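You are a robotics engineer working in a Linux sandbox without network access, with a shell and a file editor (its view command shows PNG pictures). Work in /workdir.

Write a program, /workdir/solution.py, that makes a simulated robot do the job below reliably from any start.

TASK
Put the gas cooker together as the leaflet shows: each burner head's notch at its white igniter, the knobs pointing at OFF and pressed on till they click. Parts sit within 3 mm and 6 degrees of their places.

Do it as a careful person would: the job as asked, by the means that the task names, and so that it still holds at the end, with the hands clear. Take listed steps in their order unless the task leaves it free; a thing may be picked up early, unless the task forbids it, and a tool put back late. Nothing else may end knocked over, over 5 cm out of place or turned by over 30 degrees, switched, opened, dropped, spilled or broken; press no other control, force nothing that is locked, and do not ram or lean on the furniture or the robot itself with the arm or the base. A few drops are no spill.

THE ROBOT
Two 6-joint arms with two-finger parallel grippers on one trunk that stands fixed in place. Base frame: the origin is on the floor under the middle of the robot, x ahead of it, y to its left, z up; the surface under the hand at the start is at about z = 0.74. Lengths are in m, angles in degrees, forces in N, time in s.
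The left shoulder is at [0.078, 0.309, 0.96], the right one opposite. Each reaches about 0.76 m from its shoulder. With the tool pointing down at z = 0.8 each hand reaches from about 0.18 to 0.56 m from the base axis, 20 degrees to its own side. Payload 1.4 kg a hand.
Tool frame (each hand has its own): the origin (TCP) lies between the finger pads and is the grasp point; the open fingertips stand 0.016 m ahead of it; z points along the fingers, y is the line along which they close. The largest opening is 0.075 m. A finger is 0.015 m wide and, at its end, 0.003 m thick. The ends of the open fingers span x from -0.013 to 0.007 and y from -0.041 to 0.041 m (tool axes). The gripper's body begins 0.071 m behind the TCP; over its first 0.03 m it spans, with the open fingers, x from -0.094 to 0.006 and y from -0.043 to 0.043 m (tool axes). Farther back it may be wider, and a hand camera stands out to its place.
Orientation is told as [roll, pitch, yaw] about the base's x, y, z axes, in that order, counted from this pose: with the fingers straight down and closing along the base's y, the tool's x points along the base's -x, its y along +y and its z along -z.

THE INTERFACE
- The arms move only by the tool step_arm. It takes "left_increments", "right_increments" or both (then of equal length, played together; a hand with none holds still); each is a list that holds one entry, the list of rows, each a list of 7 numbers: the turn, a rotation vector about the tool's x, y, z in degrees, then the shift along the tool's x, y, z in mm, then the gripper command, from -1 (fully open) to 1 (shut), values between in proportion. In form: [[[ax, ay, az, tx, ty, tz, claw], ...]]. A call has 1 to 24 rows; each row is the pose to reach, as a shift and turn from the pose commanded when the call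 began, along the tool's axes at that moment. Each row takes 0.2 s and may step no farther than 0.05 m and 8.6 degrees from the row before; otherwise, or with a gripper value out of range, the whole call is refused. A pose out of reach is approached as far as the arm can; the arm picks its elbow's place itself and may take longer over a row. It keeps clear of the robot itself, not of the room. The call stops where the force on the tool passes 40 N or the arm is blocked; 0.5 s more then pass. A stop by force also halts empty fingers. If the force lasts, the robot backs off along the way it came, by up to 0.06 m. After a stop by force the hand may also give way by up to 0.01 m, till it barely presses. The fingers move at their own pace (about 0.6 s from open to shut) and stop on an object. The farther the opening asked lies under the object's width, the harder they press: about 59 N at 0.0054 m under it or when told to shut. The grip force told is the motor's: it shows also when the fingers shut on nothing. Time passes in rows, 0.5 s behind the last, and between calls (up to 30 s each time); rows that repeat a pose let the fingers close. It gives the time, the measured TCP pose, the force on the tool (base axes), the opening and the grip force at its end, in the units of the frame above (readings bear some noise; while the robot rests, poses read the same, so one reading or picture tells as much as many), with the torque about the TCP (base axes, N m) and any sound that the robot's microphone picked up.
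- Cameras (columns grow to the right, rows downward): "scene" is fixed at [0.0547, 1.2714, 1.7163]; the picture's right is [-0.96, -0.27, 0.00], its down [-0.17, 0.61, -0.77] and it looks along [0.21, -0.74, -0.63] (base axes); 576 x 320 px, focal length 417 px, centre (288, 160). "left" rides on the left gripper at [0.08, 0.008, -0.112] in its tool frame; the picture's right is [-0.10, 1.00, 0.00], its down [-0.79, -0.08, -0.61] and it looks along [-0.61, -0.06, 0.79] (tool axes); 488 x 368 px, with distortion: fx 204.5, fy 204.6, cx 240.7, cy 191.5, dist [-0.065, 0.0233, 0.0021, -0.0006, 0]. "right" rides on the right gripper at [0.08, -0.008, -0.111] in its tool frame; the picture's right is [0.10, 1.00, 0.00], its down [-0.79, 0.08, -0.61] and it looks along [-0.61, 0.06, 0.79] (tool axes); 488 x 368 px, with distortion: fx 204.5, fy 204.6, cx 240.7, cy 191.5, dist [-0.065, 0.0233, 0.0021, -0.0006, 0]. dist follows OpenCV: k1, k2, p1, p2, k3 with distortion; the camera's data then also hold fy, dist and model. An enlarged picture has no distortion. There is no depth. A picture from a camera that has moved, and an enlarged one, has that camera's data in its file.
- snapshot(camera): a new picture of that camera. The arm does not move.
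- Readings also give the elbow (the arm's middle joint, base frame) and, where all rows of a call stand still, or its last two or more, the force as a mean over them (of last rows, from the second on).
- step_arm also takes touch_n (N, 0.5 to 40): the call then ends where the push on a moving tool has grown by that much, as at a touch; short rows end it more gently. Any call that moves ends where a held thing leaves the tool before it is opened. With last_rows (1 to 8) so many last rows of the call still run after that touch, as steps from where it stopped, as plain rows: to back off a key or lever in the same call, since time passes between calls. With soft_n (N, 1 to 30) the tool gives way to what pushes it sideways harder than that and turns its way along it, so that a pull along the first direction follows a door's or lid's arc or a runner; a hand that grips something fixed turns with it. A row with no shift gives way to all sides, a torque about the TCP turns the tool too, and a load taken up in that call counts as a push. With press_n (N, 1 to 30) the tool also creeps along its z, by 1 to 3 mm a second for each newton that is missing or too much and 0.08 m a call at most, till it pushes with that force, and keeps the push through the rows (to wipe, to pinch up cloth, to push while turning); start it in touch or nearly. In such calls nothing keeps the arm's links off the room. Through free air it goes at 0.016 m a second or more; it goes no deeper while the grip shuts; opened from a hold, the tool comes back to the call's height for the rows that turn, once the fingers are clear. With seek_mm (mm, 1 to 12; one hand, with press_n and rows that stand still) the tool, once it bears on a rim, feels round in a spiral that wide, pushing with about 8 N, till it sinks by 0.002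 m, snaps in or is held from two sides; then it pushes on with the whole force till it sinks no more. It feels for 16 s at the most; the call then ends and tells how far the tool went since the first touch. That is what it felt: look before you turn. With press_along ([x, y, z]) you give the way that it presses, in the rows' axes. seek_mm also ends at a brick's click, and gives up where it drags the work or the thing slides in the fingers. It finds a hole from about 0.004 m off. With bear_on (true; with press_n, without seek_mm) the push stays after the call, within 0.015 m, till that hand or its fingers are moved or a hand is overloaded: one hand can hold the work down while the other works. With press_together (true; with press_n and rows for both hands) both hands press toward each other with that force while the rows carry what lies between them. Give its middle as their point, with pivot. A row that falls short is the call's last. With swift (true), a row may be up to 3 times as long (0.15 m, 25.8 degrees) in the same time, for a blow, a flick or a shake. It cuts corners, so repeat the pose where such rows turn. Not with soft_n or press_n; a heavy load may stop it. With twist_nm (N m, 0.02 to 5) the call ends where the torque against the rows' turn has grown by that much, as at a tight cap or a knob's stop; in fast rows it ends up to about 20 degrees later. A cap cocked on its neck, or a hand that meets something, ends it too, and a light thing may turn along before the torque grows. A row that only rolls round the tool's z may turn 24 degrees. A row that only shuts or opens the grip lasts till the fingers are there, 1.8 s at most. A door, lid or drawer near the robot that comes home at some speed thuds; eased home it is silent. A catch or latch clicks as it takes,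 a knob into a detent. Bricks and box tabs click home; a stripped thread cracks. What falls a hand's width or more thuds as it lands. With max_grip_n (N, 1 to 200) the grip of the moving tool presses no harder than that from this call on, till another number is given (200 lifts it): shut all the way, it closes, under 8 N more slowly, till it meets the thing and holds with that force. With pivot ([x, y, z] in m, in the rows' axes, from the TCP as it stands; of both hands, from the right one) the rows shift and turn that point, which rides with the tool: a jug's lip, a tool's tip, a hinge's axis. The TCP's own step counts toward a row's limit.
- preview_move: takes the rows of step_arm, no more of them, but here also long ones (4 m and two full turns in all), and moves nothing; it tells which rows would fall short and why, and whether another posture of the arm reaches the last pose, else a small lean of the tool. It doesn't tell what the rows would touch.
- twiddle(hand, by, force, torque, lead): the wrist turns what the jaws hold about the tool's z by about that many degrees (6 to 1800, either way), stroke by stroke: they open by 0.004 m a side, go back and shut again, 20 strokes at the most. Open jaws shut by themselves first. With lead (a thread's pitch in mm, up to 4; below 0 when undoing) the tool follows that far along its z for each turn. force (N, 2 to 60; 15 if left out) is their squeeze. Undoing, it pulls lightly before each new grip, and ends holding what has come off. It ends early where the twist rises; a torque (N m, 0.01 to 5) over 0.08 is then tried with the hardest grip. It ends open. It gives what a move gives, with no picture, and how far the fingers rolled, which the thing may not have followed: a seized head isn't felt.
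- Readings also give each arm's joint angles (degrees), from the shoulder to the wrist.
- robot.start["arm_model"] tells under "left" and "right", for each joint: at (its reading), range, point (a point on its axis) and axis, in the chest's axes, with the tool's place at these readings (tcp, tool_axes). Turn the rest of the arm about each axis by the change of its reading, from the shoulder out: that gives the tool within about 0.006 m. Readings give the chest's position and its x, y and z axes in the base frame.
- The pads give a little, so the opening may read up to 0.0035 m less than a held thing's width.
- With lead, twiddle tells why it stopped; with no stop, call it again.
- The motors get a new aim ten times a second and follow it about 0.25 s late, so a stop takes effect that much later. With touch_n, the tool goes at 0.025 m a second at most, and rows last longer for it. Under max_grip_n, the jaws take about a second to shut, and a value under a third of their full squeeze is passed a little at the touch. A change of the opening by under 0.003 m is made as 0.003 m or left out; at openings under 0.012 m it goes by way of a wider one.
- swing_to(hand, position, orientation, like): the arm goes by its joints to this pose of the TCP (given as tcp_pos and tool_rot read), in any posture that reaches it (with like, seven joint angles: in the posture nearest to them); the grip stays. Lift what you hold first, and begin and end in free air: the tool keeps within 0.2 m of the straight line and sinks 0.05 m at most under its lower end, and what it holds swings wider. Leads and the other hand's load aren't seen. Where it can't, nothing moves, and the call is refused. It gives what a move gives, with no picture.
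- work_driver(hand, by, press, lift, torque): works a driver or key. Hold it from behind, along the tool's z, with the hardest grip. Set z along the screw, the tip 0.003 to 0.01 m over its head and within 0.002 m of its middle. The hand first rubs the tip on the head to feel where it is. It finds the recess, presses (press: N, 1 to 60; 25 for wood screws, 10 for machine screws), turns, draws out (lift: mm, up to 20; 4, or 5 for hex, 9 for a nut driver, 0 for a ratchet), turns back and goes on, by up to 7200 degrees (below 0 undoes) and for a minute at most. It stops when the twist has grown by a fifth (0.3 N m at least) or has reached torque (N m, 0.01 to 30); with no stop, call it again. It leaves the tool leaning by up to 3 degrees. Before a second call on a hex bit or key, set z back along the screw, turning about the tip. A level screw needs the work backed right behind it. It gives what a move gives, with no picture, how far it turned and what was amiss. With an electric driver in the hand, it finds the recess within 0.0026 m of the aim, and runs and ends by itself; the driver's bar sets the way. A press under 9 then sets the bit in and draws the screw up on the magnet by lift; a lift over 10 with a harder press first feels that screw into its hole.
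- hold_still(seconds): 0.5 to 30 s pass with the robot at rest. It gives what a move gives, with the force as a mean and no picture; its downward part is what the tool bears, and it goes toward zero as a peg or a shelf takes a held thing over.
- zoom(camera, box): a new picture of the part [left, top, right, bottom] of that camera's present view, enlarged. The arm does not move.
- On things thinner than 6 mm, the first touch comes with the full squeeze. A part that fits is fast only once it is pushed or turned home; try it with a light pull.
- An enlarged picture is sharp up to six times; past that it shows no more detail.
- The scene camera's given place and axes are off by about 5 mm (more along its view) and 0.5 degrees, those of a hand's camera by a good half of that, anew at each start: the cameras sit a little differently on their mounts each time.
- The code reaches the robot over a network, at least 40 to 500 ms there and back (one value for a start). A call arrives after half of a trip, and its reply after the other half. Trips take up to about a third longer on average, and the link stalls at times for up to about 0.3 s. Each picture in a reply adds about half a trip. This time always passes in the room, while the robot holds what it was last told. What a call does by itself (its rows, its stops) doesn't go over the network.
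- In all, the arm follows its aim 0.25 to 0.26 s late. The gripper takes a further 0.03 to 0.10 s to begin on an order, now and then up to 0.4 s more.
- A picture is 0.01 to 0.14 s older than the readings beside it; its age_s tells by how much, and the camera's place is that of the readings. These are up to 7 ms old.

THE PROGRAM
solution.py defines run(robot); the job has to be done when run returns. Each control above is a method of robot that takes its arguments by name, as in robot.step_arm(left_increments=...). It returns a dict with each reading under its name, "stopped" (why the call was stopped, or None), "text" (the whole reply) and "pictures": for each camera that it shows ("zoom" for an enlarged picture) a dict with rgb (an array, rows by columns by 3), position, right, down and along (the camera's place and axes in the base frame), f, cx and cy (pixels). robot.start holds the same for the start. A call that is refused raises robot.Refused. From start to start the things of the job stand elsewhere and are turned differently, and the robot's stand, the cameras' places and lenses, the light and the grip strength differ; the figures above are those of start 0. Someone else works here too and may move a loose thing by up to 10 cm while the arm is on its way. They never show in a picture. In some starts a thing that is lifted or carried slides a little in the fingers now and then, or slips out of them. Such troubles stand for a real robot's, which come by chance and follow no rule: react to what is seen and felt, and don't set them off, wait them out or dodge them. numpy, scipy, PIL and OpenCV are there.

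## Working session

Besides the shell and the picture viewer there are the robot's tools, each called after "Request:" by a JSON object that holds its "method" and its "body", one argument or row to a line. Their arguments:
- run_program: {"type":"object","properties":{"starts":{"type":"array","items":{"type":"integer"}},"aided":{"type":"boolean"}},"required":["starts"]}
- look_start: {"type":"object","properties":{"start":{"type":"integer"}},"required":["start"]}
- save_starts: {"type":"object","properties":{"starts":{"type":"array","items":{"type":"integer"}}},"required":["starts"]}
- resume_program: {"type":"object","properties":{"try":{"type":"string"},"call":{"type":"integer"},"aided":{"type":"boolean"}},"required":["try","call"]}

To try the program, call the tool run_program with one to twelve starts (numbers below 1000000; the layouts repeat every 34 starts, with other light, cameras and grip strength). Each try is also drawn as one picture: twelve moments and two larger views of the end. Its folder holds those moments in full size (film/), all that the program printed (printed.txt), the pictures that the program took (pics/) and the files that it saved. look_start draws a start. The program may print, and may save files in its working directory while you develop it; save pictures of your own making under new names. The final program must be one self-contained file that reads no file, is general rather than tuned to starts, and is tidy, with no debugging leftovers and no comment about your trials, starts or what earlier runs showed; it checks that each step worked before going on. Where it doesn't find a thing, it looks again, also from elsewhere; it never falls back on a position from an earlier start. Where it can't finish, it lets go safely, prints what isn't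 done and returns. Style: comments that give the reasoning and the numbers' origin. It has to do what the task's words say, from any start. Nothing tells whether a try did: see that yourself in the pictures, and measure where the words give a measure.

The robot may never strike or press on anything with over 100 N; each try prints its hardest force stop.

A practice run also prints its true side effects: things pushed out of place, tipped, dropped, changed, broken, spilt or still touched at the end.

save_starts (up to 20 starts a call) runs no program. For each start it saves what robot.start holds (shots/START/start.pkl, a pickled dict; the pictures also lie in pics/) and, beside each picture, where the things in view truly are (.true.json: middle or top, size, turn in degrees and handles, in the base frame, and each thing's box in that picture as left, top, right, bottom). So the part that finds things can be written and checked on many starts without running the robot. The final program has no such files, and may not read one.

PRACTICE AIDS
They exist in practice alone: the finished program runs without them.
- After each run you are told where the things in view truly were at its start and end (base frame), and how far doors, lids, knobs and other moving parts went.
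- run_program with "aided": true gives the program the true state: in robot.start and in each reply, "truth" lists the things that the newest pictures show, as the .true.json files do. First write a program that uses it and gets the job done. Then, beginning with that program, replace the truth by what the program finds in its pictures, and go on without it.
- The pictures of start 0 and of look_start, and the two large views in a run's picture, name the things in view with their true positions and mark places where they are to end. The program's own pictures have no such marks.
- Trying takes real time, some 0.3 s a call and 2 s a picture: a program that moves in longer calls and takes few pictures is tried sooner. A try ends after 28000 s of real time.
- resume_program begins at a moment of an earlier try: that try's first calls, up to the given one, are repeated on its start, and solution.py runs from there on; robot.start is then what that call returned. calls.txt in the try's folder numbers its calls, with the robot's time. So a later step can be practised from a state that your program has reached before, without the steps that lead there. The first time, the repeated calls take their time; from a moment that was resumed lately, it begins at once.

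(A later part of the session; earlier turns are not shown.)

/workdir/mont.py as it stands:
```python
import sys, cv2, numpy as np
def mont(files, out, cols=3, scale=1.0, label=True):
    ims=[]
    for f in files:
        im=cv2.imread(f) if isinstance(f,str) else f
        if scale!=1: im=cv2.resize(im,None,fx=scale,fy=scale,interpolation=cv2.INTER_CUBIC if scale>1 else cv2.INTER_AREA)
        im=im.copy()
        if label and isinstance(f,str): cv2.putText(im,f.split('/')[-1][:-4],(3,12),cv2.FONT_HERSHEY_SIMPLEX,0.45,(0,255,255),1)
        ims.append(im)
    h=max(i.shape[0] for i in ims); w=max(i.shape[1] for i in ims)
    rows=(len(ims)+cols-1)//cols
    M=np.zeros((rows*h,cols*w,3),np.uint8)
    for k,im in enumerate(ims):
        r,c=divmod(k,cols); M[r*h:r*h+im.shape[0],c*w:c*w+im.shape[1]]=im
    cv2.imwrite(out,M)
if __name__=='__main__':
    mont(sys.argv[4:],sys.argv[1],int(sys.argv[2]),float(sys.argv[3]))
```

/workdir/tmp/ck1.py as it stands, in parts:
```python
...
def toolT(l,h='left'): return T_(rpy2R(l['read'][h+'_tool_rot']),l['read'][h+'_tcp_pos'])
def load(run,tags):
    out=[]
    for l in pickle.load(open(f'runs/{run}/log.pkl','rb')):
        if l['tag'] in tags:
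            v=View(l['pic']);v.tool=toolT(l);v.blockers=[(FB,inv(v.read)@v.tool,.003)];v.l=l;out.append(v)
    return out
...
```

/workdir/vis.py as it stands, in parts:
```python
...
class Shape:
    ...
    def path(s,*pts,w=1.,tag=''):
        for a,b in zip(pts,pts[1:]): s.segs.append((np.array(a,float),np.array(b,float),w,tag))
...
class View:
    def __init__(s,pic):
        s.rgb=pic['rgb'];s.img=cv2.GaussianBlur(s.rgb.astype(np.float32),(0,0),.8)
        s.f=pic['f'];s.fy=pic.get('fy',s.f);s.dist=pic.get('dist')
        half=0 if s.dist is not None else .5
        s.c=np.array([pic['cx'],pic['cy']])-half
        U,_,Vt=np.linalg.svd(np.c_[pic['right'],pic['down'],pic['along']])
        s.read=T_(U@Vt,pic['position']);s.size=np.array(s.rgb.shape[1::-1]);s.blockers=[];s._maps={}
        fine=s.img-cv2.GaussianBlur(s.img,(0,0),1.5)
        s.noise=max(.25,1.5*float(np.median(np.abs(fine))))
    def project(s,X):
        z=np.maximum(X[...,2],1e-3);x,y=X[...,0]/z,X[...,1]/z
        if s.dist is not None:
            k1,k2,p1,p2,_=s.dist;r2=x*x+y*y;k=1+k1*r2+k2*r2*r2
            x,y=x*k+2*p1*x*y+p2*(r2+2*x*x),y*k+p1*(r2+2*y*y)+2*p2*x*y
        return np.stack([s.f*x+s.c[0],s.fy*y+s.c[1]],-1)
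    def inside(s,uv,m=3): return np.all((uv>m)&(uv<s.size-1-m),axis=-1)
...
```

View /workdir/tmp/m.png

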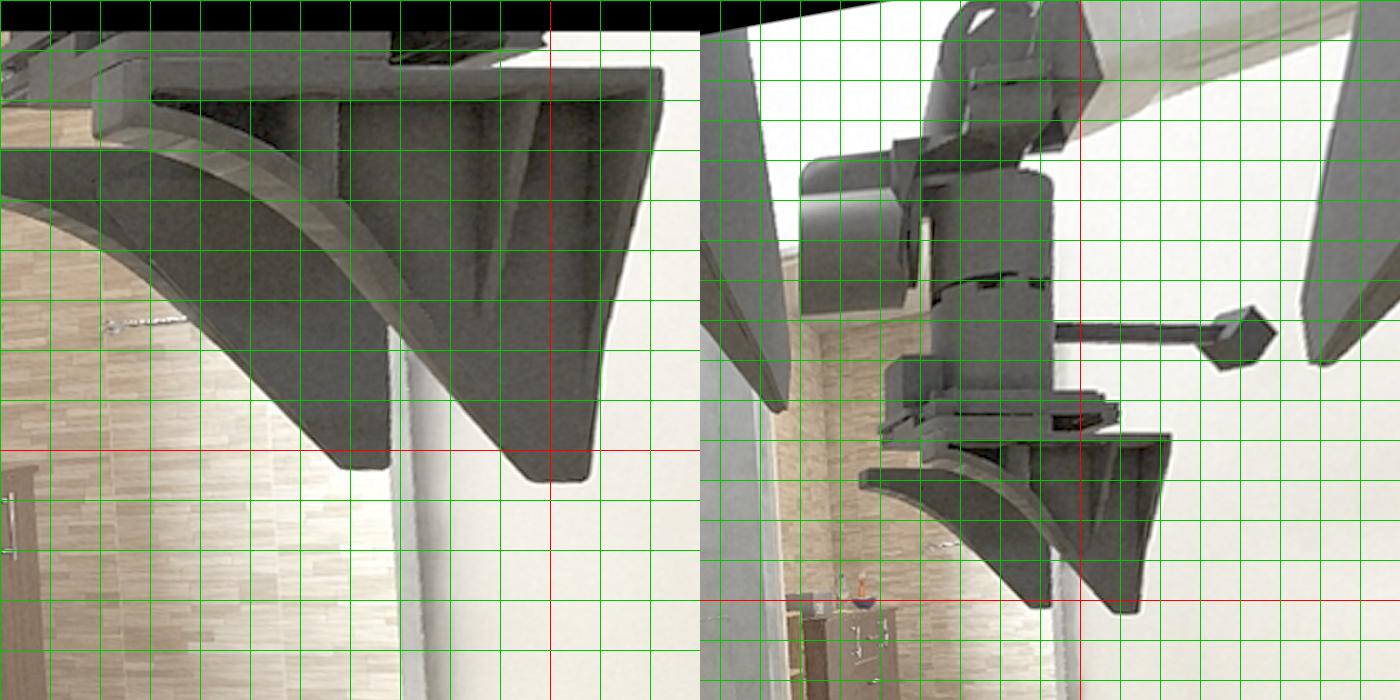

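```bash
cd /workdir; cat > tmp/fg2.py <<'E'
import sys; sys.path[:0]=['/workdir','/workdir/tmp']
from ck1 import *
L=[l for l in pickle.load(open('runs/009_start2/log.pkl','rb')) if l['tag']=='own'];ims=[]
for l in [L[0],L[2],L[4],L[5]]:
    v=View(l['pic']);T=inv(v.read)@toolT(l);w=l['read']['left_width']*500
    im=(255*(v.rgb[...,::-1]/255)**.55).astype('u1');im=cv2.resize(im,None,fx=1.4,fy=1.4,interpolation=cv2.INTER_CUBIC)
    for s in(-1,1):
        P=np.array([(7,s*w,-40),(6.3,s*w,16),(-5,s*w,16),(-13,s*w,6),(-45,s*w,-32)])*mm
        uv=v.project(app(T,P))*1.4
        cv2.polylines(im,[np.int32(uv*16)],False,(0,0,255),1,cv2.LINE_AA,4)
    ims.append(im)
mont(ims,'tmp/m.png',2)
E
python3 tmp/fg2.py
```

```text
(no output)
```

View /workdir/tmp/m.png

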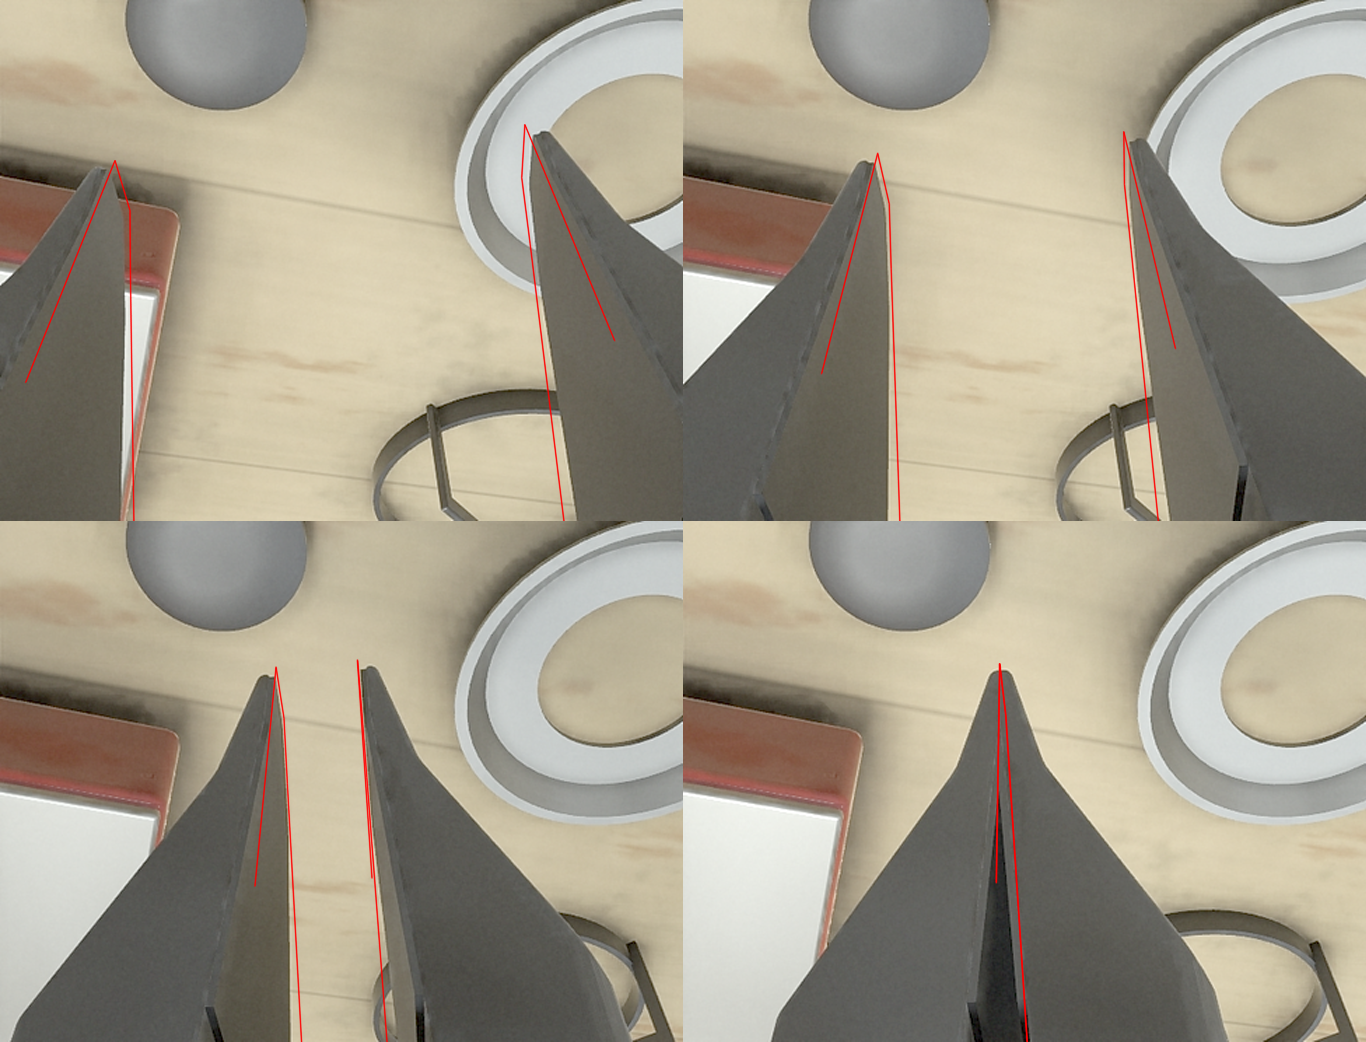

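```bash
cd /workdir; cat > tmp/fg3.py <<'E'
import sys; sys.path[:0]=['/workdir','/workdir/tmp']
from ck1 import *
from scipy.optimize import least_squares
L=[l for l in pickle.load(open('runs/009_start2/log.pkl','rb')) if l['tag']=='own']
V=[View(l['pic']) for l in L];Wd=[l['read']['left_width']*500 for l in L];Ts=[inv(v.read)@toolT(l) for v,l in zip(V,L)]
# hand-picked points (montage px) for a first guess
pts={'A':{0:((93,171),(550,135)),2:((861,163),(1143,142)),4:((259,679),(377,670)),5:((990,675),(1011,673))},
 'B':{2:((802,262),(1200,240)),4:((217,774),(415,754)),5:((957,771),(1046,767)),0:((24,269),(616,226))},
 'C':{4:((20,1015),(600,980)),5:((777,1016),(1200,975))},
 'F':{0:((106,169),(533,135)),2:((874,162),(1129,142)),4:((274,677),(361,670))},
 'D':{0:((123,210),(530,180)),2:((885,207),(1130,186))},
 'E':{0:((121,520),(572,520)),2:((888,520),(1164,520))}}
offs={0:(0,0),2:(683,0),4:(0,521),5:(683,521)}
def pr(i,s,P,m): return V[i].project(app(Ts[i],(np.array([P[0],s*(Wd[i]+P[1]),P[2]])+m)*mm))
names=list(pts);x0=np.array([6,3,15,6,7,-13,7,28,-65,6.5,0,16,-5,0,16,-45,1.5,-32,0,0,0.])
def res(x):
    r=[]
    for k,n in enumerate(names):
        for i,uv in pts[n].items():
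            for s,p in zip((-1,1),uv): r+=list((pr(i,s,x[3*k:3*k+3],x[-3:])-((np.array(p)-offs[i]+.5)/1.4-.5))*(.05 if n=='E' else 1))
    return np.r_[r,(x-x0)*.02,(x[9:12]-x0[9:12])*10]
x=least_squares(res,x0).x;print(x.reshape(-1,3))
edges=[('A','B'),('B','C'),('F','D'),('D','E')]
for reach in(5,4,3,2,2):
    obs=[]
    for i in range(5):
        for s in(-1,1):
            for a,b in edges:
                if a in'FD' and i>2: continue
                ka,kb=names.index(a),names.index(b);t=np.linspace(.08,.92,25 if a!='F' else 8)
                P=x[3*ka:3*ka+3]+t[:,None]*(x[3*kb:3*kb+3]-x[3*ka:3*ka+3]);uv=np.array([pr(i,s,p,x[-3:]) for p in P])
                d=uv[-1]-uv[0];d/=np.linalg.norm(d);n=np.tile([-d[1],d[0]],(len(t),1));k=V[i].inside(uv,5)
                if k.sum()<2: continue
                off,st=V[i].edges(uv[k],n[k],reach,reach*.6);obs.append((i,s,ka,kb,t[k],uv[k]+off[:,None]*n[k],n[k],st))
    xs=x.copy()
    def res2(x):
        r=[]
        for i,s,ka,kb,t,uv,n,st in obs:
            P=x[3*ka:3*ka+3]+t[:,None]*(x[3*kb:3*kb+3]-x[3*ka:3*ka+3]);P=np.c_[P[:,0],s*(Wd[i]+P[:,1]),P[:,2]]+x[-3:]
            r.append(((V[i].project(app(Ts[i],P*mm))-uv)*n).sum(1)*st)
        return np.r_[np.concatenate(r),res(x)*.3,(x[9:12]-x0[9:12])*10]
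    s=least_squares(res2,x,loss='soft_l1',f_scale=.3);x=s.x
print(np.median(np.abs(s.fun)));print(dict(zip(names+['m'],x.reshape(-1,3).round(2).tolist())))
for o in obs[:16]: 
    i,s,ka,kb,t,uv,n,st=o;P=x[3*ka:3*ka+3]+t[:,None]*(x[3*kb:3*kb+3]-x[3*ka:3*ka+3]);P=np.c_[P[:,0],s*(Wd[i]+P[:,1]),P[:,2]]+x[-3:]
    print(i,s,names[ka],names[kb],np.round(((V[i].project(app(Ts[i],P*mm))-uv)*n).sum(1)[::3],1))
E
python3 tmp/fg3.py
```

```text
[[  6.8406   2.3124  15.1395]
 [  6.3231   6.9483 -11.1495]
 [ 15.4457  20.2868 -58.6691]
 [  6.4999   0.0252  15.9999]
 [ -4.2775   0.3558  18.3186]
 [-38.6427   0.2567 -27.4217]
 [  1.2444   0.3034  -5.9565]]
0.2597502523826848
{'A': [6.63, 3.14, 15.78], 'B': [6.96, 7.78, -11.47], 'C': [8.28, 24.41, -54.14], 'F': [6.5, 0.21, 16.0], 'D': [-6.01, -0.04, 15.31], 'E': [-38.42, 0.73, -28.5], 'm': [0.28, 0.12, -4.35]}
0 -1 A B [ 0.1 -2.3 -1.3 -0.7 -0.4 -0.3 -0.5 -0.8 -1.2]
0 -1 F D [ 1.1  0.6 -0.1]
0 -1 D E [-1.5 -0.9  0.1  0.1  0.1  0.1  0.  -0.2  0.1]
0 1 A B [0.5 0.5 0.4 0.4 0.4 0.3 0.3 0.2 0.2]
0 1 B C [0.1 0.1]
0 1 F D [0.5 0.4 0.6]
0 1 D E [ 1.2  0.4 -0.5 -0.8 -0.6 -0.6  1.5 -0.1 -0.1]
1 -1 A B [ 0.2  0.6  1.1  0.1  0.2  0.3  0.   0.1 -0.3]
1 -1 B C [-1.  -1.1 -1.1]
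1 -1 F D [0.7 0.4 0. ]
1 -1 D E [-1.2  1.1  0.3  0.3  0.3 -0.  -0.2 -0.4 -0.6]
1 1 A B [-0.1 -0.1 -0.1 -0.2 -0.4 -0.3 -0.3 -0.4 -0.5]
1 1 B C [-0.5 -0.7 -1.  -0.9]
1 1 F D [0.9 0.4 0.9]
1 1 D E [ 0.7 -0.4 -1.  -1.  -0.9 -0.6  1.5 -0.   0.1]
2 -1 A B [-0.4  0.4  0.9 -1.3  0.6 -0.9  0.8  0.9  0.4]
```

```bash
cd /workdir; python3 mont.py tmp/m.png 6 0.52 $(for i in $(seq 0 29); do echo shots/$i/pics/000_left.png; done)
```

```text
(no output)
```

View /workdir/tmp/m.png

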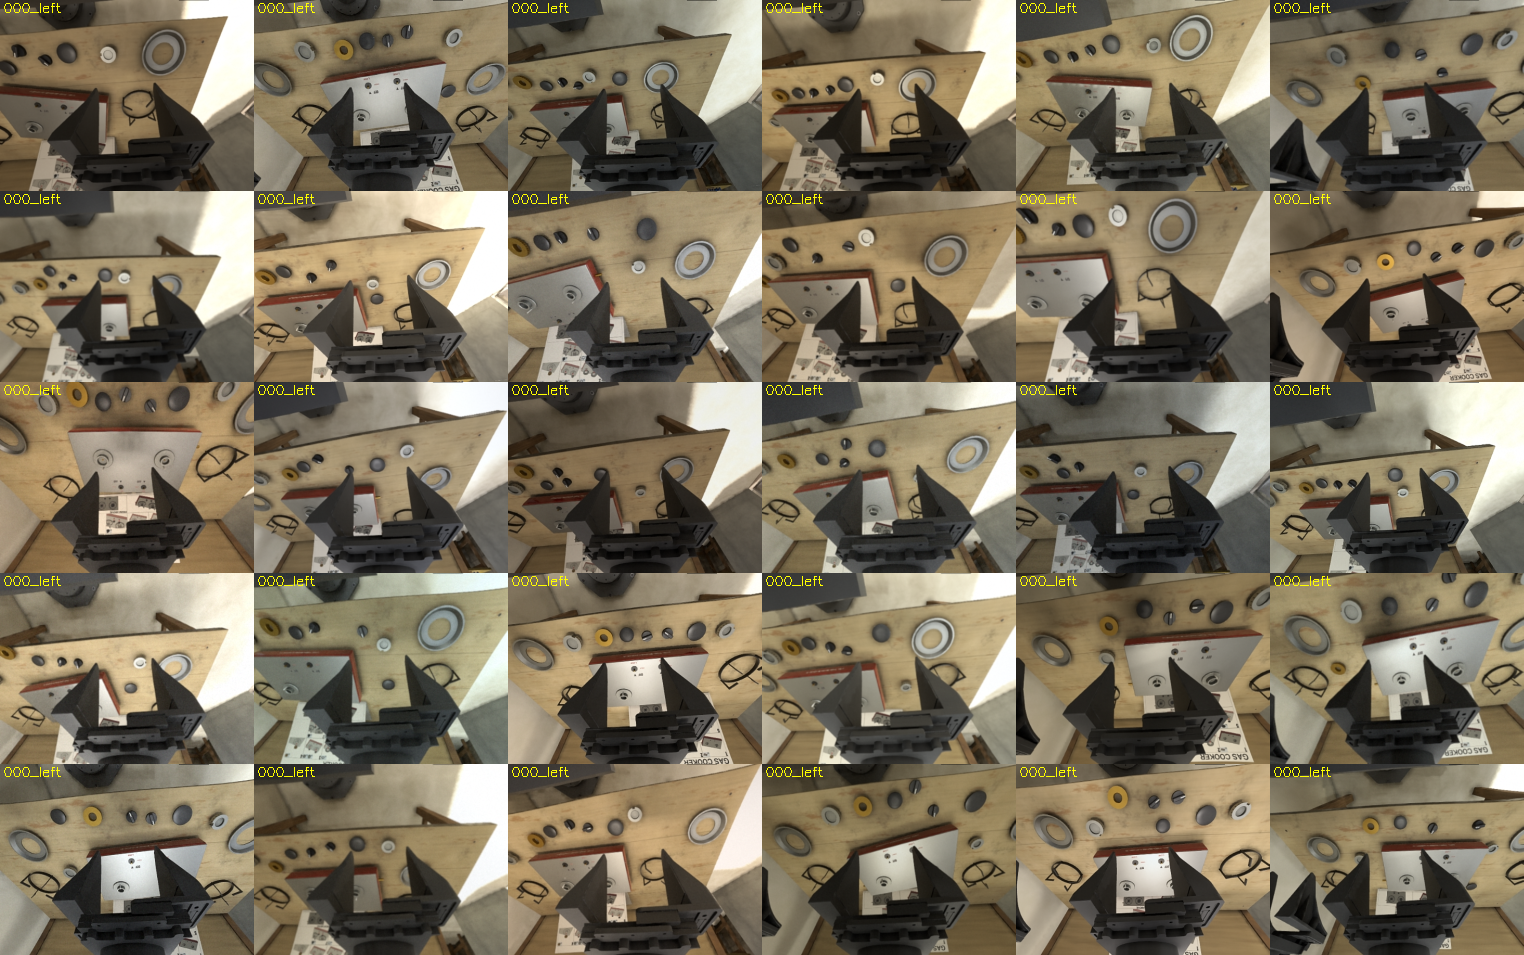

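```bash
mkdir -p /workdir/src; cd /workdir/src; cat > a_base.py <<'E'
"""Put the gas cooker together.

Every thing is known by its outline.  The hand cameras fit these outlines to their pictures, which
gives a thing's pose relative to the camera to a few tenths of a millimetre.  The arms' own readings
are off by up to a centimetre, so they only carry the hand from one look to the next: each grasp and
each placing is steered by what the camera sees of the part and of its seat.

Poses are 4 x 4 matrices, lengths are metres and angles radians; shapes are written in millimetres.
"""
import math

import cv2
import numpy as np
from scipy.spatial import ConvexHull

cv2.setNumThreads(1)

MM = 0.001
DEG = math.pi / 180
TABLE = 0.74                # height of the table, from the task
HOB = TABLE + 0.06          # height of the cooker's top sheet
UP = np.array([0.0, 0.0, 1.0])


class Trouble(Exception):
    """A step did not work; the caller looks again and tries anew."""


# ---------------------------------------------------------------- poses

def pose(rotation=None, position=(0, 0, 0)):
    T = np.eye(4)
    if rotation is not None:
        T[:3, :3] = rotation
    T[:3, 3] = position
    return T


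def turn(vector):
    return cv2.Rodrigues(np.asarray(vector, float))[0]


def turn_x(a):
    c, s = math.cos(a), math.sin(a)
    return np.array([[1, 0, 0], [0, c, -s], [0, s, c]])


def turn_y(a):
    c, s = math.cos(a), math.sin(a)
    return np.array([[c, 0, s], [0, 1, 0], [-s, 0, c]])


def turn_z(a):
    c, s = math.cos(a), math.sin(a)
    return np.array([[c, -s, 0], [s, c, 0], [0, 0, 1]])


def inverse(T):
    return pose(T[:3, :3].T, -T[:3, :3].T @ T[:3, 3])


def carried(T, points):
    return np.asarray(points, float) @ T[:3, :3].T + T[:3, 3]


def from_vector(x):
    """The pose with shift x[:3] and rotation vector x[3:]."""
    return pose(turn(x[3:]), x[:3])


def to_vector(T):
    R = T[:3, :3]
    axis = np.array([R[2, 1] - R[1, 2], R[0, 2] - R[2, 0], R[1, 0] - R[0, 1]]) / 2
    sine = np.linalg.norm(axis)
    return np.r_[T[:3, 3], axis * math.atan2(sine, (np.trace(R) - 1) / 2) / max(sine, 1e-12)]


def between(A, B):
    """B as seen from A, as a vector."""
    return to_vector(inverse(A) @ B)


def flat(x, y, z, yaw=0.0):
    return pose(turn_z(yaw), (x, y, z))


def yaw_of(T):
    return math.atan2(T[1, 0] - T[0, 1], T[0, 0] + T[1, 1])


def tilt_of(T):
    return math.acos(min(1.0, T[2, 2]))


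def shifted(T, shift):
    return pose(T[:3, :3], T[:3, 3] + shift)


def raised(T, height):
    return shifted(T, height * UP)


def hand_down(heading, lean=0.0):
    """Fingers down, the camera behind them as seen along `heading`, their tips leaning ahead."""
    return turn_z(heading) @ turn_y(math.pi - lean)


def grid(reach, step):
    """Level shifts that fill a disc."""
    n = int(reach / step + 0.5)
    x, y = np.mgrid[-n:n + 1, -n:n + 1].reshape(2, -1) * step
    return np.c_[x, y, 0 * x][np.hypot(x, y) < reach + step / 2]


E
cat > b_shapes.py <<'E'
# ---------------------------------------------------------------- shapes

class Shape:
    """Edges that show in a picture, and solids that hide edges and stand in the hand's way."""

    def __init__(self):
        self.arcs, self.lines, self.sides, self.tubes, self.hulls = [], [], [], [], []

    def arc(self, radius, z, centre=(0, 0), gap=0.0, weight=1.0):
        """A level circle, left open for `gap` to each side of its -y."""
        self.arcs.append((np.array([*centre, z]) * MM, radius * MM, gap, weight))

    def path(self, *points, weight=1.0, key=False):
        """Straight edges; those marked `key` tell how the thing is turned."""
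        points = np.array(points, float) * MM
        self.lines += [(a, b, weight, key) for a, b in zip(points, points[1:])]

    def tube(self, radius, low, high, centre=(0, 0), bore=0.0, weight=1.0):
        """An upright cylinder; with a weight, its two side outlines count as edges."""
        self.tubes.append(np.array([*centre, bore, radius, low, high]) * MM)
        if weight:
            self.sides.append((np.array(centre) * MM, radius * MM, low * MM, high * MM, weight))

    def solid(self, corners):
        planes = ConvexHull(np.array(corners, float) * MM).equations
        self.hulls.append(np.unique(planes.round(7), axis=0))

    def box(self, low, high, yaw=0.0):
        self.solid([turn_z(yaw) @ (x, y, z) for x in (low[0], high[0])
                    for y in (low[1], high[1]) for z in (low[2], high[2])])

    def sample(self, eye, step):
        """Rows of point (3), direction (3), weight and key, `step` apart along all edges."""
        def spread(length):
            n = max(1, round(length / step))
            return (np.arange(n) + 0.5) / n

        rows = [np.zeros((0, 8))]
        for centre, radius, gap, weight in self.arcs:
            span = 2 * (math.pi - gap)
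            a = gap - math.pi / 2 + span * spread(radius * span)
            c, s, o = np.cos(a), np.sin(a), 0 * a
            rows.append(np.column_stack([centre + radius * np.column_stack([c, s, o]), -s, c, o, o + weight, o]))
        lines = list(self.lines)
        for centre, radius, low, high, weight in self.sides:
            dx, dy = eye[:2] - centre
            if math.hypot(dx, dy) > 1.1 * radius:
                for side in (-1, 1):
                    a = math.atan2(dy, dx) + side * math.acos(radius / math.hypot(dx, dy))
                    foot = np.array([centre[0] + radius * math.cos(a), centre[1] + radius * math.sin(a), low])
                    lines.append((foot, foot + (high - low) * UP, weight, False))
        for a, b, weight, key in lines:
            length = np.linalg.norm(b - a)
            t = spread(length)[:, None]
            rows.append(np.hstack([a + t * (b - a), 0 * t + [*(b - a) / length, weight, key]]))
        return np.vstack(rows)

    def hides(self, points, eye, grow):
        """Which points lie behind the solids, grown by `grow`, as seen from the eye."""
        ray = eye - points
        hidden = np.zeros(len(points), bool)
        rise = np.where(np.abs(ray[:, 2]) < 1e-9, 1e-9, ray[:, 2])
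        run = (ray[:, :2] ** 2).sum(1) + 1e-12
        for x, y, bore, radius, low, high in self.tubes:
            a, b = (low - grow - points[:, 2]) / rise, (high + grow - points[:, 2]) / rise
            enter, leave = np.maximum(np.minimum(a, b), 0), np.minimum(np.maximum(a, b), 1)
            start = points[:, :2] - (x, y)
            nearest = np.clip(-(start * ray[:, :2]).sum(1) / run, enter, leave)
            r = np.linalg.norm(start + np.array([nearest, enter, leave])[..., None] * ray[:, :2], axis=2)
            hidden |= (leave > enter) & (r[0] < radius + grow) & (r[1:].max(0) > (bore - grow if bore else -1))
        for planes in self.hulls:
            rate = ray @ planes[:, :3].T
            rate[np.abs(rate) < 1e-12] = 1e-12
            t = (grow - points @ planes[:, :3].T - planes[:, 3]) / rate
            hidden |= np.where(rate < 0, t, 0).max(1, initial=0) < np.where(rate > 0, t, 1).min(1, initial=1)
        return hidden

    def gaps(self, points):
        """A lower bound of each point's distance from the solids."""
        gap = np.full(len(points), 1.0)
        for x, y, bore, radius, low, high in self.tubes:
            r = np.hypot(points[:, 0] - x, points[:, 1] - y)
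            across = np.maximum(r - radius, bore - r) if bore else r - radius
            gap = np.minimum(gap, np.maximum(across, np.maximum(points[:, 2] - high, low - points[:, 2])))
        for planes in self.hulls:
            gap = np.minimum(gap, (points @ planes[:, :3].T + planes[:, 3]).max(1))
        return gap


# All sizes below were measured in enlarged pictures of the things themselves.
# The cooker's frame: middle of the top sheet, +y from the knobs to the burners (toward OFF).
LARGE, SMALL = (-102.0, 39.5), (102.0, 39.5)            # the burners' axes
SPINDLES = (-46.0, -86.5), (46.0, -86.5)
HALF_X, HALF_Y = 196.2, 124.7


def cooker_shape():
    s = Shape()
    x, y = HALF_X, HALF_Y
    s.path((-x, -y, 0), (x, -y, 0), (x, y, 0), (-x, y, 0), (-x, -y, 0), weight=0.4)
    s.box((-x, -y, -60), (x, y, 0))
    s.box((x, -y, -45), (x + 30, y, -15))               # the gas pipe is somewhere on this side
    for centre, cup, igniter in ((LARGE, 20, 28), (SMALL, 16, 22)):
        mouth = cup - 3.6
        for radius, z, weight in ((34, 0, 0.5), (34, 4, 1), (32, 6, 1), (cup, 6, 0.5), (cup, 20, 1),
                                  (mouth, 20, 1), (mouth - 1.5, 18.5, 1)):
            s.arc(radius, z, centre, weight=weight)
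        s.tube(34, 0, 4, centre)
        s.tube(32, 0, 6, centre, weight=0)
        s.tube(cup, 6, 20, centre, bore=mouth)
        s.tube(mouth, 0, 18.5, centre, bore=mouth - 1.5, weight=0)
        s.tube(2.25, 6, 28, (centre[0], centre[1] - igniter))
        s.tube(1.0, 28, 33, (centre[0], centre[1] - igniter), weight=0)
    for x, y in SPINDLES:
        for radius, z in ((11, 0), (11, 3), (1.8, 14.5)):
            s.arc(radius, z, (x, y))
        s.tube(11, 0, 3, (x, y), weight=0)
        s.tube(2.8, 3, 12.5, (x, y))
        s.path((x, y + 22, 0), (x + 4.45, y + 33, 0), (x - 4.45, y + 33, 0), (x, y + 22, 0))
    return s


def tray_shape():
    s = Shape()
    for radius, z, weight in ((68, 14, 1), (63.4, 14, 1), (54.5, 3, 1), (34.6, 3, 1), (34.6, 0, 0.5)):
        s.arc(radius, z, weight=weight)
    s.tube(54.5, 0, 3, bore=34.6, weight=0)
    for bore, radius, low, high in ((57, 59.5, 3, 6), (60.2, 62.5, 7, 10), (63.4, 66.5, 11.5, 14)):
        s.tube(radius, low, high, bore=bore, weight=0)  # the sloping wall, in steps
    return s


def head_shape(radius, mouth, notch, spigot):
    """The notch is at -y."""
    s = Shape()
    gap = math.asin(notch / radius)
    rim, back = -radius * math.cos(gap), 4.4 - radius
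    s.arc(radius, 26, gap=gap)
    s.arc(radius, 13.25, gap=gap, weight=0.5)
    s.arc(mouth, 26)
    s.arc(mouth - 1.2, 24.8)
    s.arc(mouth - 1.2, 19.15, weight=0.5)
    s.path((-notch, rim, 26), (-notch, back, 26), (notch, back, 26), (notch, rim, 26), weight=2, key=True)
    s.tube(radius, 13.25, 26, bore=mouth)
    s.tube(mouth, 13.25, 24.8, bore=mouth - 1.2, weight=0)
    s.tube(mouth, 13.25, 19.15, weight=0)
    s.tube(spigot, 2, 13.25, weight=0.5)
    return s


def ring_shape():
    s = Shape()
    for radius, z, weight in ((28.5, 15, 1), (28.5, 6, 0.5), (12.9, 15, 1), (11.7, 13.8, 1), (11.7, 0, 0.3)):
        s.arc(radius, z, weight=weight)
    s.tube(28.5, 6, 15, bore=12.9)
    s.tube(17, 0, 13.8, bore=11.7, weight=0)
    return s


def cap_shape(radius):
    s = Shape()
    s.arc(radius, 11)
    s.arc(radius, 5)
    s.tube(radius, 5, 11)
    s.tube(radius * 0.5, 0, 13, weight=0)
    return s


def support_shape():
    """The four arms lie along x and y."""
    s = Shape()
    for radius in (73, 69.6):
        s.arc(radius, 0)
        s.arc(radius, 12)
    s.tube(73, 0, 12, bore=69.6, weight=0)
    profile = (78, 0), (78, 59), (37.4, 59), (37.4, 50.5), (71.6, 50.5), (71.6, 12)
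    for yaw in np.arange(4) * 90 * DEG:
        s.box((71.6, -1.55, 0), (78, 1.55, 59), yaw)
        s.box((37.4, -1.55, 50.5), (78, 1.55, 59), yaw)
        for y in (-1.55, 1.55):
            s.path(*[turn_z(yaw) @ (x, y, z) for x, z in profile], key=True)
    return s


def knob_shape():
    """The white line is at +y."""
    s = Shape()
    s.arc(17, 9)
    s.arc(18, 0)
    s.tube(17, 0, 9, weight=0)
    s.solid([(x * a, y * b, z) for x in (-1, 1) for y in (-1, 1)
             for a, b, z in ((5.5, 15.2, 9), (3.7, 17, 9), (5.5, 15.2, 19.2), (3.7, 17, 19.2), (3.7, 15.2, 21))])
    s.path(*[(x, y, 21.2) for x, y in ((-1.07, 3.94), (-1.07, 16.57), (1.07, 16.57), (1.07, 3.94), (-1.07, 3.94))],
           weight=2, key=True)
    return s


# A finger in the tool's frame: x, z and how thick it is there.  The first row is the corner of
# its tip on the camera's side, which is the lowest point of a hand that leans.
FINGER = np.array([(6.5, 16, 3.1), (-6, 16, 3.1), (-26, -11.5, 7.8), (7, -11.5, 7.8),
                   (8.3, -54, 24.4), (-58, -54, 24.4), (-92, -71, 30), (8.3, -71, 30)])
TIP = np.array([FINGER[0, 0], 0, FINGER[0, 1]]) * MM


def finger_edges(width):
    """The outlines of the fingers that their own camera sees."""
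    s = Shape()
    half = width / MM / 2
    for side in (-1, 1):
        for chain in (((6.6, 3.1, 15.8), (7, 7.8, -11.5), (8.3, 24.4, -54)),
                      ((6.5, 0.2, 16), (-6, 0, 15.3), (-38.4, 0.7, -28.5))):
            s.path(*[(x, side * (half + y), z) for x, y, z in chain])
    return s


def hand_shape(width):
    """What of the hand hides things from its own camera."""
    s = Shape()
    half = width / MM / 2
    for side in (-1, 1):
        for rows in (FINGER[:4], FINGER[2:6], FINGER[4:]):
            s.solid([(x, side * (half + y), z) for x, z, thick in rows for y in (0, thick)])
    s.box((-95, -70, -110), (8, 70, -68))
    return s


def hand_points(width):
    """Points all over the fingers, the gripper's body and the camera, to keep clear of things."""
    rim = [a + t * (b - a) for a, b in zip(FINGER[[1, 1, 0, 2, 3, 5, 4]], FINGER[[0, 2, 3, 5, 4, 6, 7]])
           for t in np.linspace(0, 1, 5)]
    points = [(x, side * (width / MM / 2 + y), z) for x, z, thick in rim for y in (0, thick) for side in (-1, 1)]
    points += [(x, y, z) for x in (-95, -44, 8) for y in (-50, 0, 50) for z in (-75, -140, -210)]
    points += [(x, y, z) for x in (62, 80, 98) for y in (-24, 0, 24) for z in (-104, -142)]
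    points += [(x, 0, -118) for x in (20, 35, 50)]
    return np.array(points) * MM


E
cat > c_vision.py <<'E'
# ---------------------------------------------------------------- fitting shapes to pictures

def read_image(image, where):
    where = where.astype(np.float32)
    return cv2.remap(image, where[..., 0], where[..., 1], cv2.INTER_LINEAR, borderMode=cv2.BORDER_REPLICATE)


class View:
    """One picture.  Poses given to it are in its camera's frame."""

    def __init__(self, picture):
        self.image = cv2.GaussianBlur(picture["rgb"].astype(np.float32), (0, 0), 0.8)
        self.size = np.array(self.image.shape[1::-1])
        self.focal = np.array([picture["f"], picture.get("fy", picture["f"])], np.float32)
        self.dist = picture.get("dist")
        # An enlarged picture counts from the corner of its first pixel, a plain one from the middle.
        self.centre = np.array([picture["cx"], picture["cy"]], np.float32) - (0.5 if self.dist is None else 0)
        left, _, right = np.linalg.svd(np.c_[picture["right"], picture["down"], picture["along"]])
        self.told = pose(left @ right, picture["position"])
        grain = self.image - cv2.GaussianBlur(self.image, (0, 0), 1.5)
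        self.noise = max(0.25, 1.5 * float(np.median(np.abs(grain[::2, ::2]))))
        self.ridges, self.maps = None, {}

    def project(self, points):
        depth = np.maximum(points[..., 2], 1e-3)
        x, y = points[..., 0] / depth, points[..., 1] / depth
        if self.dist is not None:
            k1, k2, p1, p2, _ = self.dist
            r2 = x * x + y * y
            k = 1 + r2 * (k1 + k2 * r2)
            x, y = x * k + 2 * p1 * x * y + p2 * (r2 + 2 * x * x), y * k + p1 * (r2 + 2 * y * y) + 2 * p2 * x * y
        return np.stack([x, y], -1) * self.focal + self.centre

    def inside(self, pixels, margin=3):
        return np.all((pixels > margin) & (pixels < self.size - 1 - margin), axis=-1)

    def across(self, rows, T):
        """For edge rows at pose T: camera points, pixels, picture normals, and foreshortening."""
        points = carried(T, rows[:, :3])
        pixels = self.project(points)
        along = self.project(points + 1e-4 * rows[:, 3:6] @ T[:3, :3].T) - pixels
        length = np.linalg.norm(along, axis=1) + 1e-12
        normals = np.column_stack([-along[:, 1], along[:, 0]]) / length[:, None]
        return points, pixels, normals, length * 1e4 * points[:, 2] / self.focal[0]

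    def outline(self, members, T, blockers=(), spacing=4):
        """The edge rows of a group of (shape, pose in the group) that should show, the group at T.

        Blockers are (shape, pose, margin); the margin covers the doubt about where they are."""
        groups = []
        for shape, place in members:
            eye = inverse(T @ place)[:3, 3]
            rows = shape.sample(eye, spacing * np.linalg.norm(eye) / self.focal[0])
            rows[:, :3], rows[:, 3:6] = carried(place, rows[:, :3]), rows[:, 3:6] @ place[:3, :3].T
            groups.append(rows)
        rows = np.vstack(groups)
        points, pixels, _, shown = self.across(rows, T)
        rows[:, 6] *= np.minimum(shown, 1)
        keep = (shown > 0.2) & self.inside(pixels) & (points[:, 2] > 0.02)
        rows, points = rows[keep], points[keep]
        for shape, place, margin in [(s, T @ p, -0.2 * MM) for s, p in members] + list(blockers):
            back = inverse(place)
            keep = ~shape.hides(carried(back, points), back[:3, 3], margin)
            rows, points = rows[keep], points[keep]
        return rows

    def edges(self, pixels, normals, reach):
        """The offset and strength (0 to 1) of the likeliest edge along each normal.

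        Only sharp steps that run along the expected edge count, which leaves out shadows and grain."""
        half = math.ceil(reach) + 4
        steps = np.arange(-half, half + 1.0)
        line = pixels[:, None] + steps[None, :, None] * normals[:, None]
        along = np.column_stack([normals[:, 1], -normals[:, 0]])[:, None]
        a, b, c = (read_image(self.image, line + o * along) for o in (-1.5, 0, 1.5))
        mean = (a + b + c) / 3
        slope = np.sqrt(((mean[:, 2:] - mean[:, :-2]) ** 2).mean(2)) / 2
        askew = np.sqrt(((a - c) ** 2).mean(2))[:, 4:-4] / 3
        peak, before, after = slope[:, 3:-3], slope[:, 2:-4], slope[:, 4:-2]
        ridge = peak - np.minimum.reduce([slope[:, :-6], slope[:, 1:-5], slope[:, 5:-1], slope[:, 6:]])
        good = (peak >= before) & (peak > after) & (ridge > 1.5 * self.noise) & (askew < 0.6 * peak)
        strength = good * ridge / (np.abs(ridge) + 5 * self.noise)
        offset = steps[4:-4] + np.clip(0.5 * (before - after) / np.minimum(before - 2 * peak + after, -1e-6), -0.5, 0.5)
        best = np.arange(len(pixels)), np.argmax(strength * np.exp(-2 * (offset / reach) ** 2), 1)
        return offset[best], strength[best]

    def edge_maps(self, slack):
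        """For 12 directions, how well an edge within `slack` pixels agrees, less the clutter there."""
        if self.ridges is None:
            gx, gy = (cv2.Sobel(self.image, cv2.CV_32F, *order) / 8 for order in ((1, 0), (0, 1)))
            a, b = (gx * gx - gy * gy).mean(2), (2 * gx * gy).mean(2)
            angle = 0.5 * np.arctan2(cv2.GaussianBlur(b, (0, 0), 1), cv2.GaussianBlur(a, (0, 0), 1))
            slope = np.hypot(a, b) ** 0.5
            pixels = np.stack(np.meshgrid(*map(np.arange, self.size)), -1).astype(np.float32)
            normals = np.stack([np.cos(angle), np.sin(angle)], -1)
            beside = [read_image(slope, pixels + o * normals) for o in (-1, 1, -2, 2, -3, 3)]
            ridge = slope - np.minimum.reduce(beside[2:])
            good = (slope >= beside[0]) & (slope >= beside[1]) & (ridge > 2 * self.noise)
            strength = good * ridge / (np.abs(ridge) + 8 * self.noise)
            self.ridges = [strength * np.maximum(np.cos(2 * angle - k * math.pi / 6), 0) ** 4 for k in range(12)]
        if slack not in self.maps:
            disc = cv2.getStructuringElement(cv2.MORPH_ELLIPSE, (2 * round(0.7 * slack) + 1,) * 2)
            maps = np.array([cv2.GaussianBlur(cv2.dilate(r, disc), (0, 0), 0.45 * slack) for r in self.ridges])
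            maps -= 0.7 * maps.mean(0)
            maps[:, [0, -1]] = maps[:, :, [0, -1]] = 0
            self.maps[slack] = maps
        return self.maps[slack]

    def scores(self, rows, T, shifts, slack):
        """How well the edge rows agree with the picture, at T moved by each shift of its own frame."""
        if len(rows) < 4:
            return np.zeros(len(shifts))
        points, _, normals, _ = self.across(rows, T)
        direction = np.round(np.arctan2(normals[:, 1], normals[:, 0]) * 12 / math.pi).astype(int) % 12
        maps, result = self.edge_maps(slack), []
        for part in np.array_split(shifts @ T[:3, :3].T, 1 + len(shifts) * len(rows) // 100000):
            pixels = self.project(points.astype(np.float32) + part[:, None].astype(np.float32))
            pixels = np.clip(np.rint(pixels), 0, self.size - 1).astype(int)
            result.append(maps[direction, pixels[..., 1], pixels[..., 0]] @ rows[:, 6] / rows[:, 6].sum())
        return np.concatenate(result)

    def equations(self, rows, T, reach):
        """How the pose moves each edge point across its edge, how far it should, and with what weight."""
        points, pixels, normals, _ = self.across(rows, T)
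        offset, strength = self.edges(pixels, normals, reach)
        rate = np.column_stack([((self.project(points + 1e-5 * axis) - pixels) * normals).sum(1) * 1e5
                                for axis in T[:3, :3].T])
        return np.hstack([rate, np.cross(rows[:, :3], rate)]), offset, strength, rows[:, 6]


class Sighting:
    """A fitted pose, the share of the outline that lies on edges, and the fit's covariance."""

    def __init__(self, place, quality=0.0, covariance=None):
        self.place, self.quality, self.covariance = place, quality, covariance


def fit(views, members, start, prior, doubt, blockers=(), reaches=(8, 6, 4, 3, 2, 2)):
    """Pull a group's outline onto the edges of pictures taken from one spot.

    `doubt` holds the standard deviations of `prior` along and about the group's own axes."""
    T, stiffness = start, np.diag(np.asarray(doubt, float) ** -2)
    for i, reach in enumerate(reaches):
        if i % 3 == 0:
            outlines = [view.outline(members, T, blockers) for view in views]
        if sum(map(len, outlines)) < 12:
            return Sighting(T)
        found = [view.equations(rows, T, reach) for view, rows in zip(views, outlines) if len(rows)]
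        rate, offset, strength, weight = (np.concatenate(column) for column in zip(*found))
        step, home = np.zeros(6), between(T, prior)
        for power in (1, 2, 2, 2):                      # points far from their edge count less and less
            miss = (offset - rate @ step) / max(0.5, reach / 4)
            w = weight * strength / (1 + miss ** 2) ** power / max(1, reach / 2) ** 2
            normal = rate.T @ (rate * w[:, None]) + stiffness
            step = np.linalg.solve(normal, rate.T @ (w * offset) + stiffness @ home)
        T = T @ from_vector(step)
    on_edge = np.minimum(2 * strength, 1) * np.exp(-0.5 * ((offset - rate @ step) / 0.8) ** 2)
    return Sighting(T, float(weight @ on_edge / weight.sum()), np.linalg.inv(normal))


def search(views, members, prior, doubt, blockers=(), reach=0.008, yaws=(0.0,), tries=2):
    """Scan the first view for the group within `reach` of the prior, then fit the best matches."""
    view = views[0]
    pixel = np.linalg.norm(prior[:3, 3]) / view.focal[0]
    slack = int(np.clip(reach / pixel / 10, 3, 8))
    shifts = grid(reach, slack * pixel)
    starts = []
    for yaw in yaws:
        T = prior @ flat(0, 0, 0, yaw)
        scores = view.scores(view.outline(members, T, blockers, 8), T, shifts, slack)
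        for _ in range(tries):
            best = np.argmax(scores)
            starts.append((scores[best], T @ pose(position=shifts[best])))
            scores[np.linalg.norm(shifts - shifts[best], axis=1) < 2.5 * slack * pixel] = -1
    starts.sort(key=lambda start: -start[0])
    reaches = (2 * slack, 1.6 * slack, 1.3 * slack, 8, 6, 4, 3, 2, 2)
    best = Sighting(prior)
    for _, T in starts[:tries]:
        seen = fit(views, members, T, T, doubt, blockers, sorted(reaches, reverse=True))
        best = max(best, seen, key=lambda s: s.quality)
        if best.quality > 0.7:
            break
    return best


def find_turn(view, shape, T, blockers, period):
    """The pose turned about its own axis to where the key edges agree best with the picture."""
    eye = inverse(T)[:3, 3]
    rows = shape.sample(eye, 4 * np.linalg.norm(eye) / view.focal[0])
    rows = rows[rows[:, 7] > 0]
    poses = [T @ flat(0, 0, 0, yaw) for yaw in np.arange(0, period, 2 * DEG)]
    return max(poses, key=lambda P: view.scores(rows, P, np.zeros((1, 3)), 4)[0])


E
```

```text
(no output)
```

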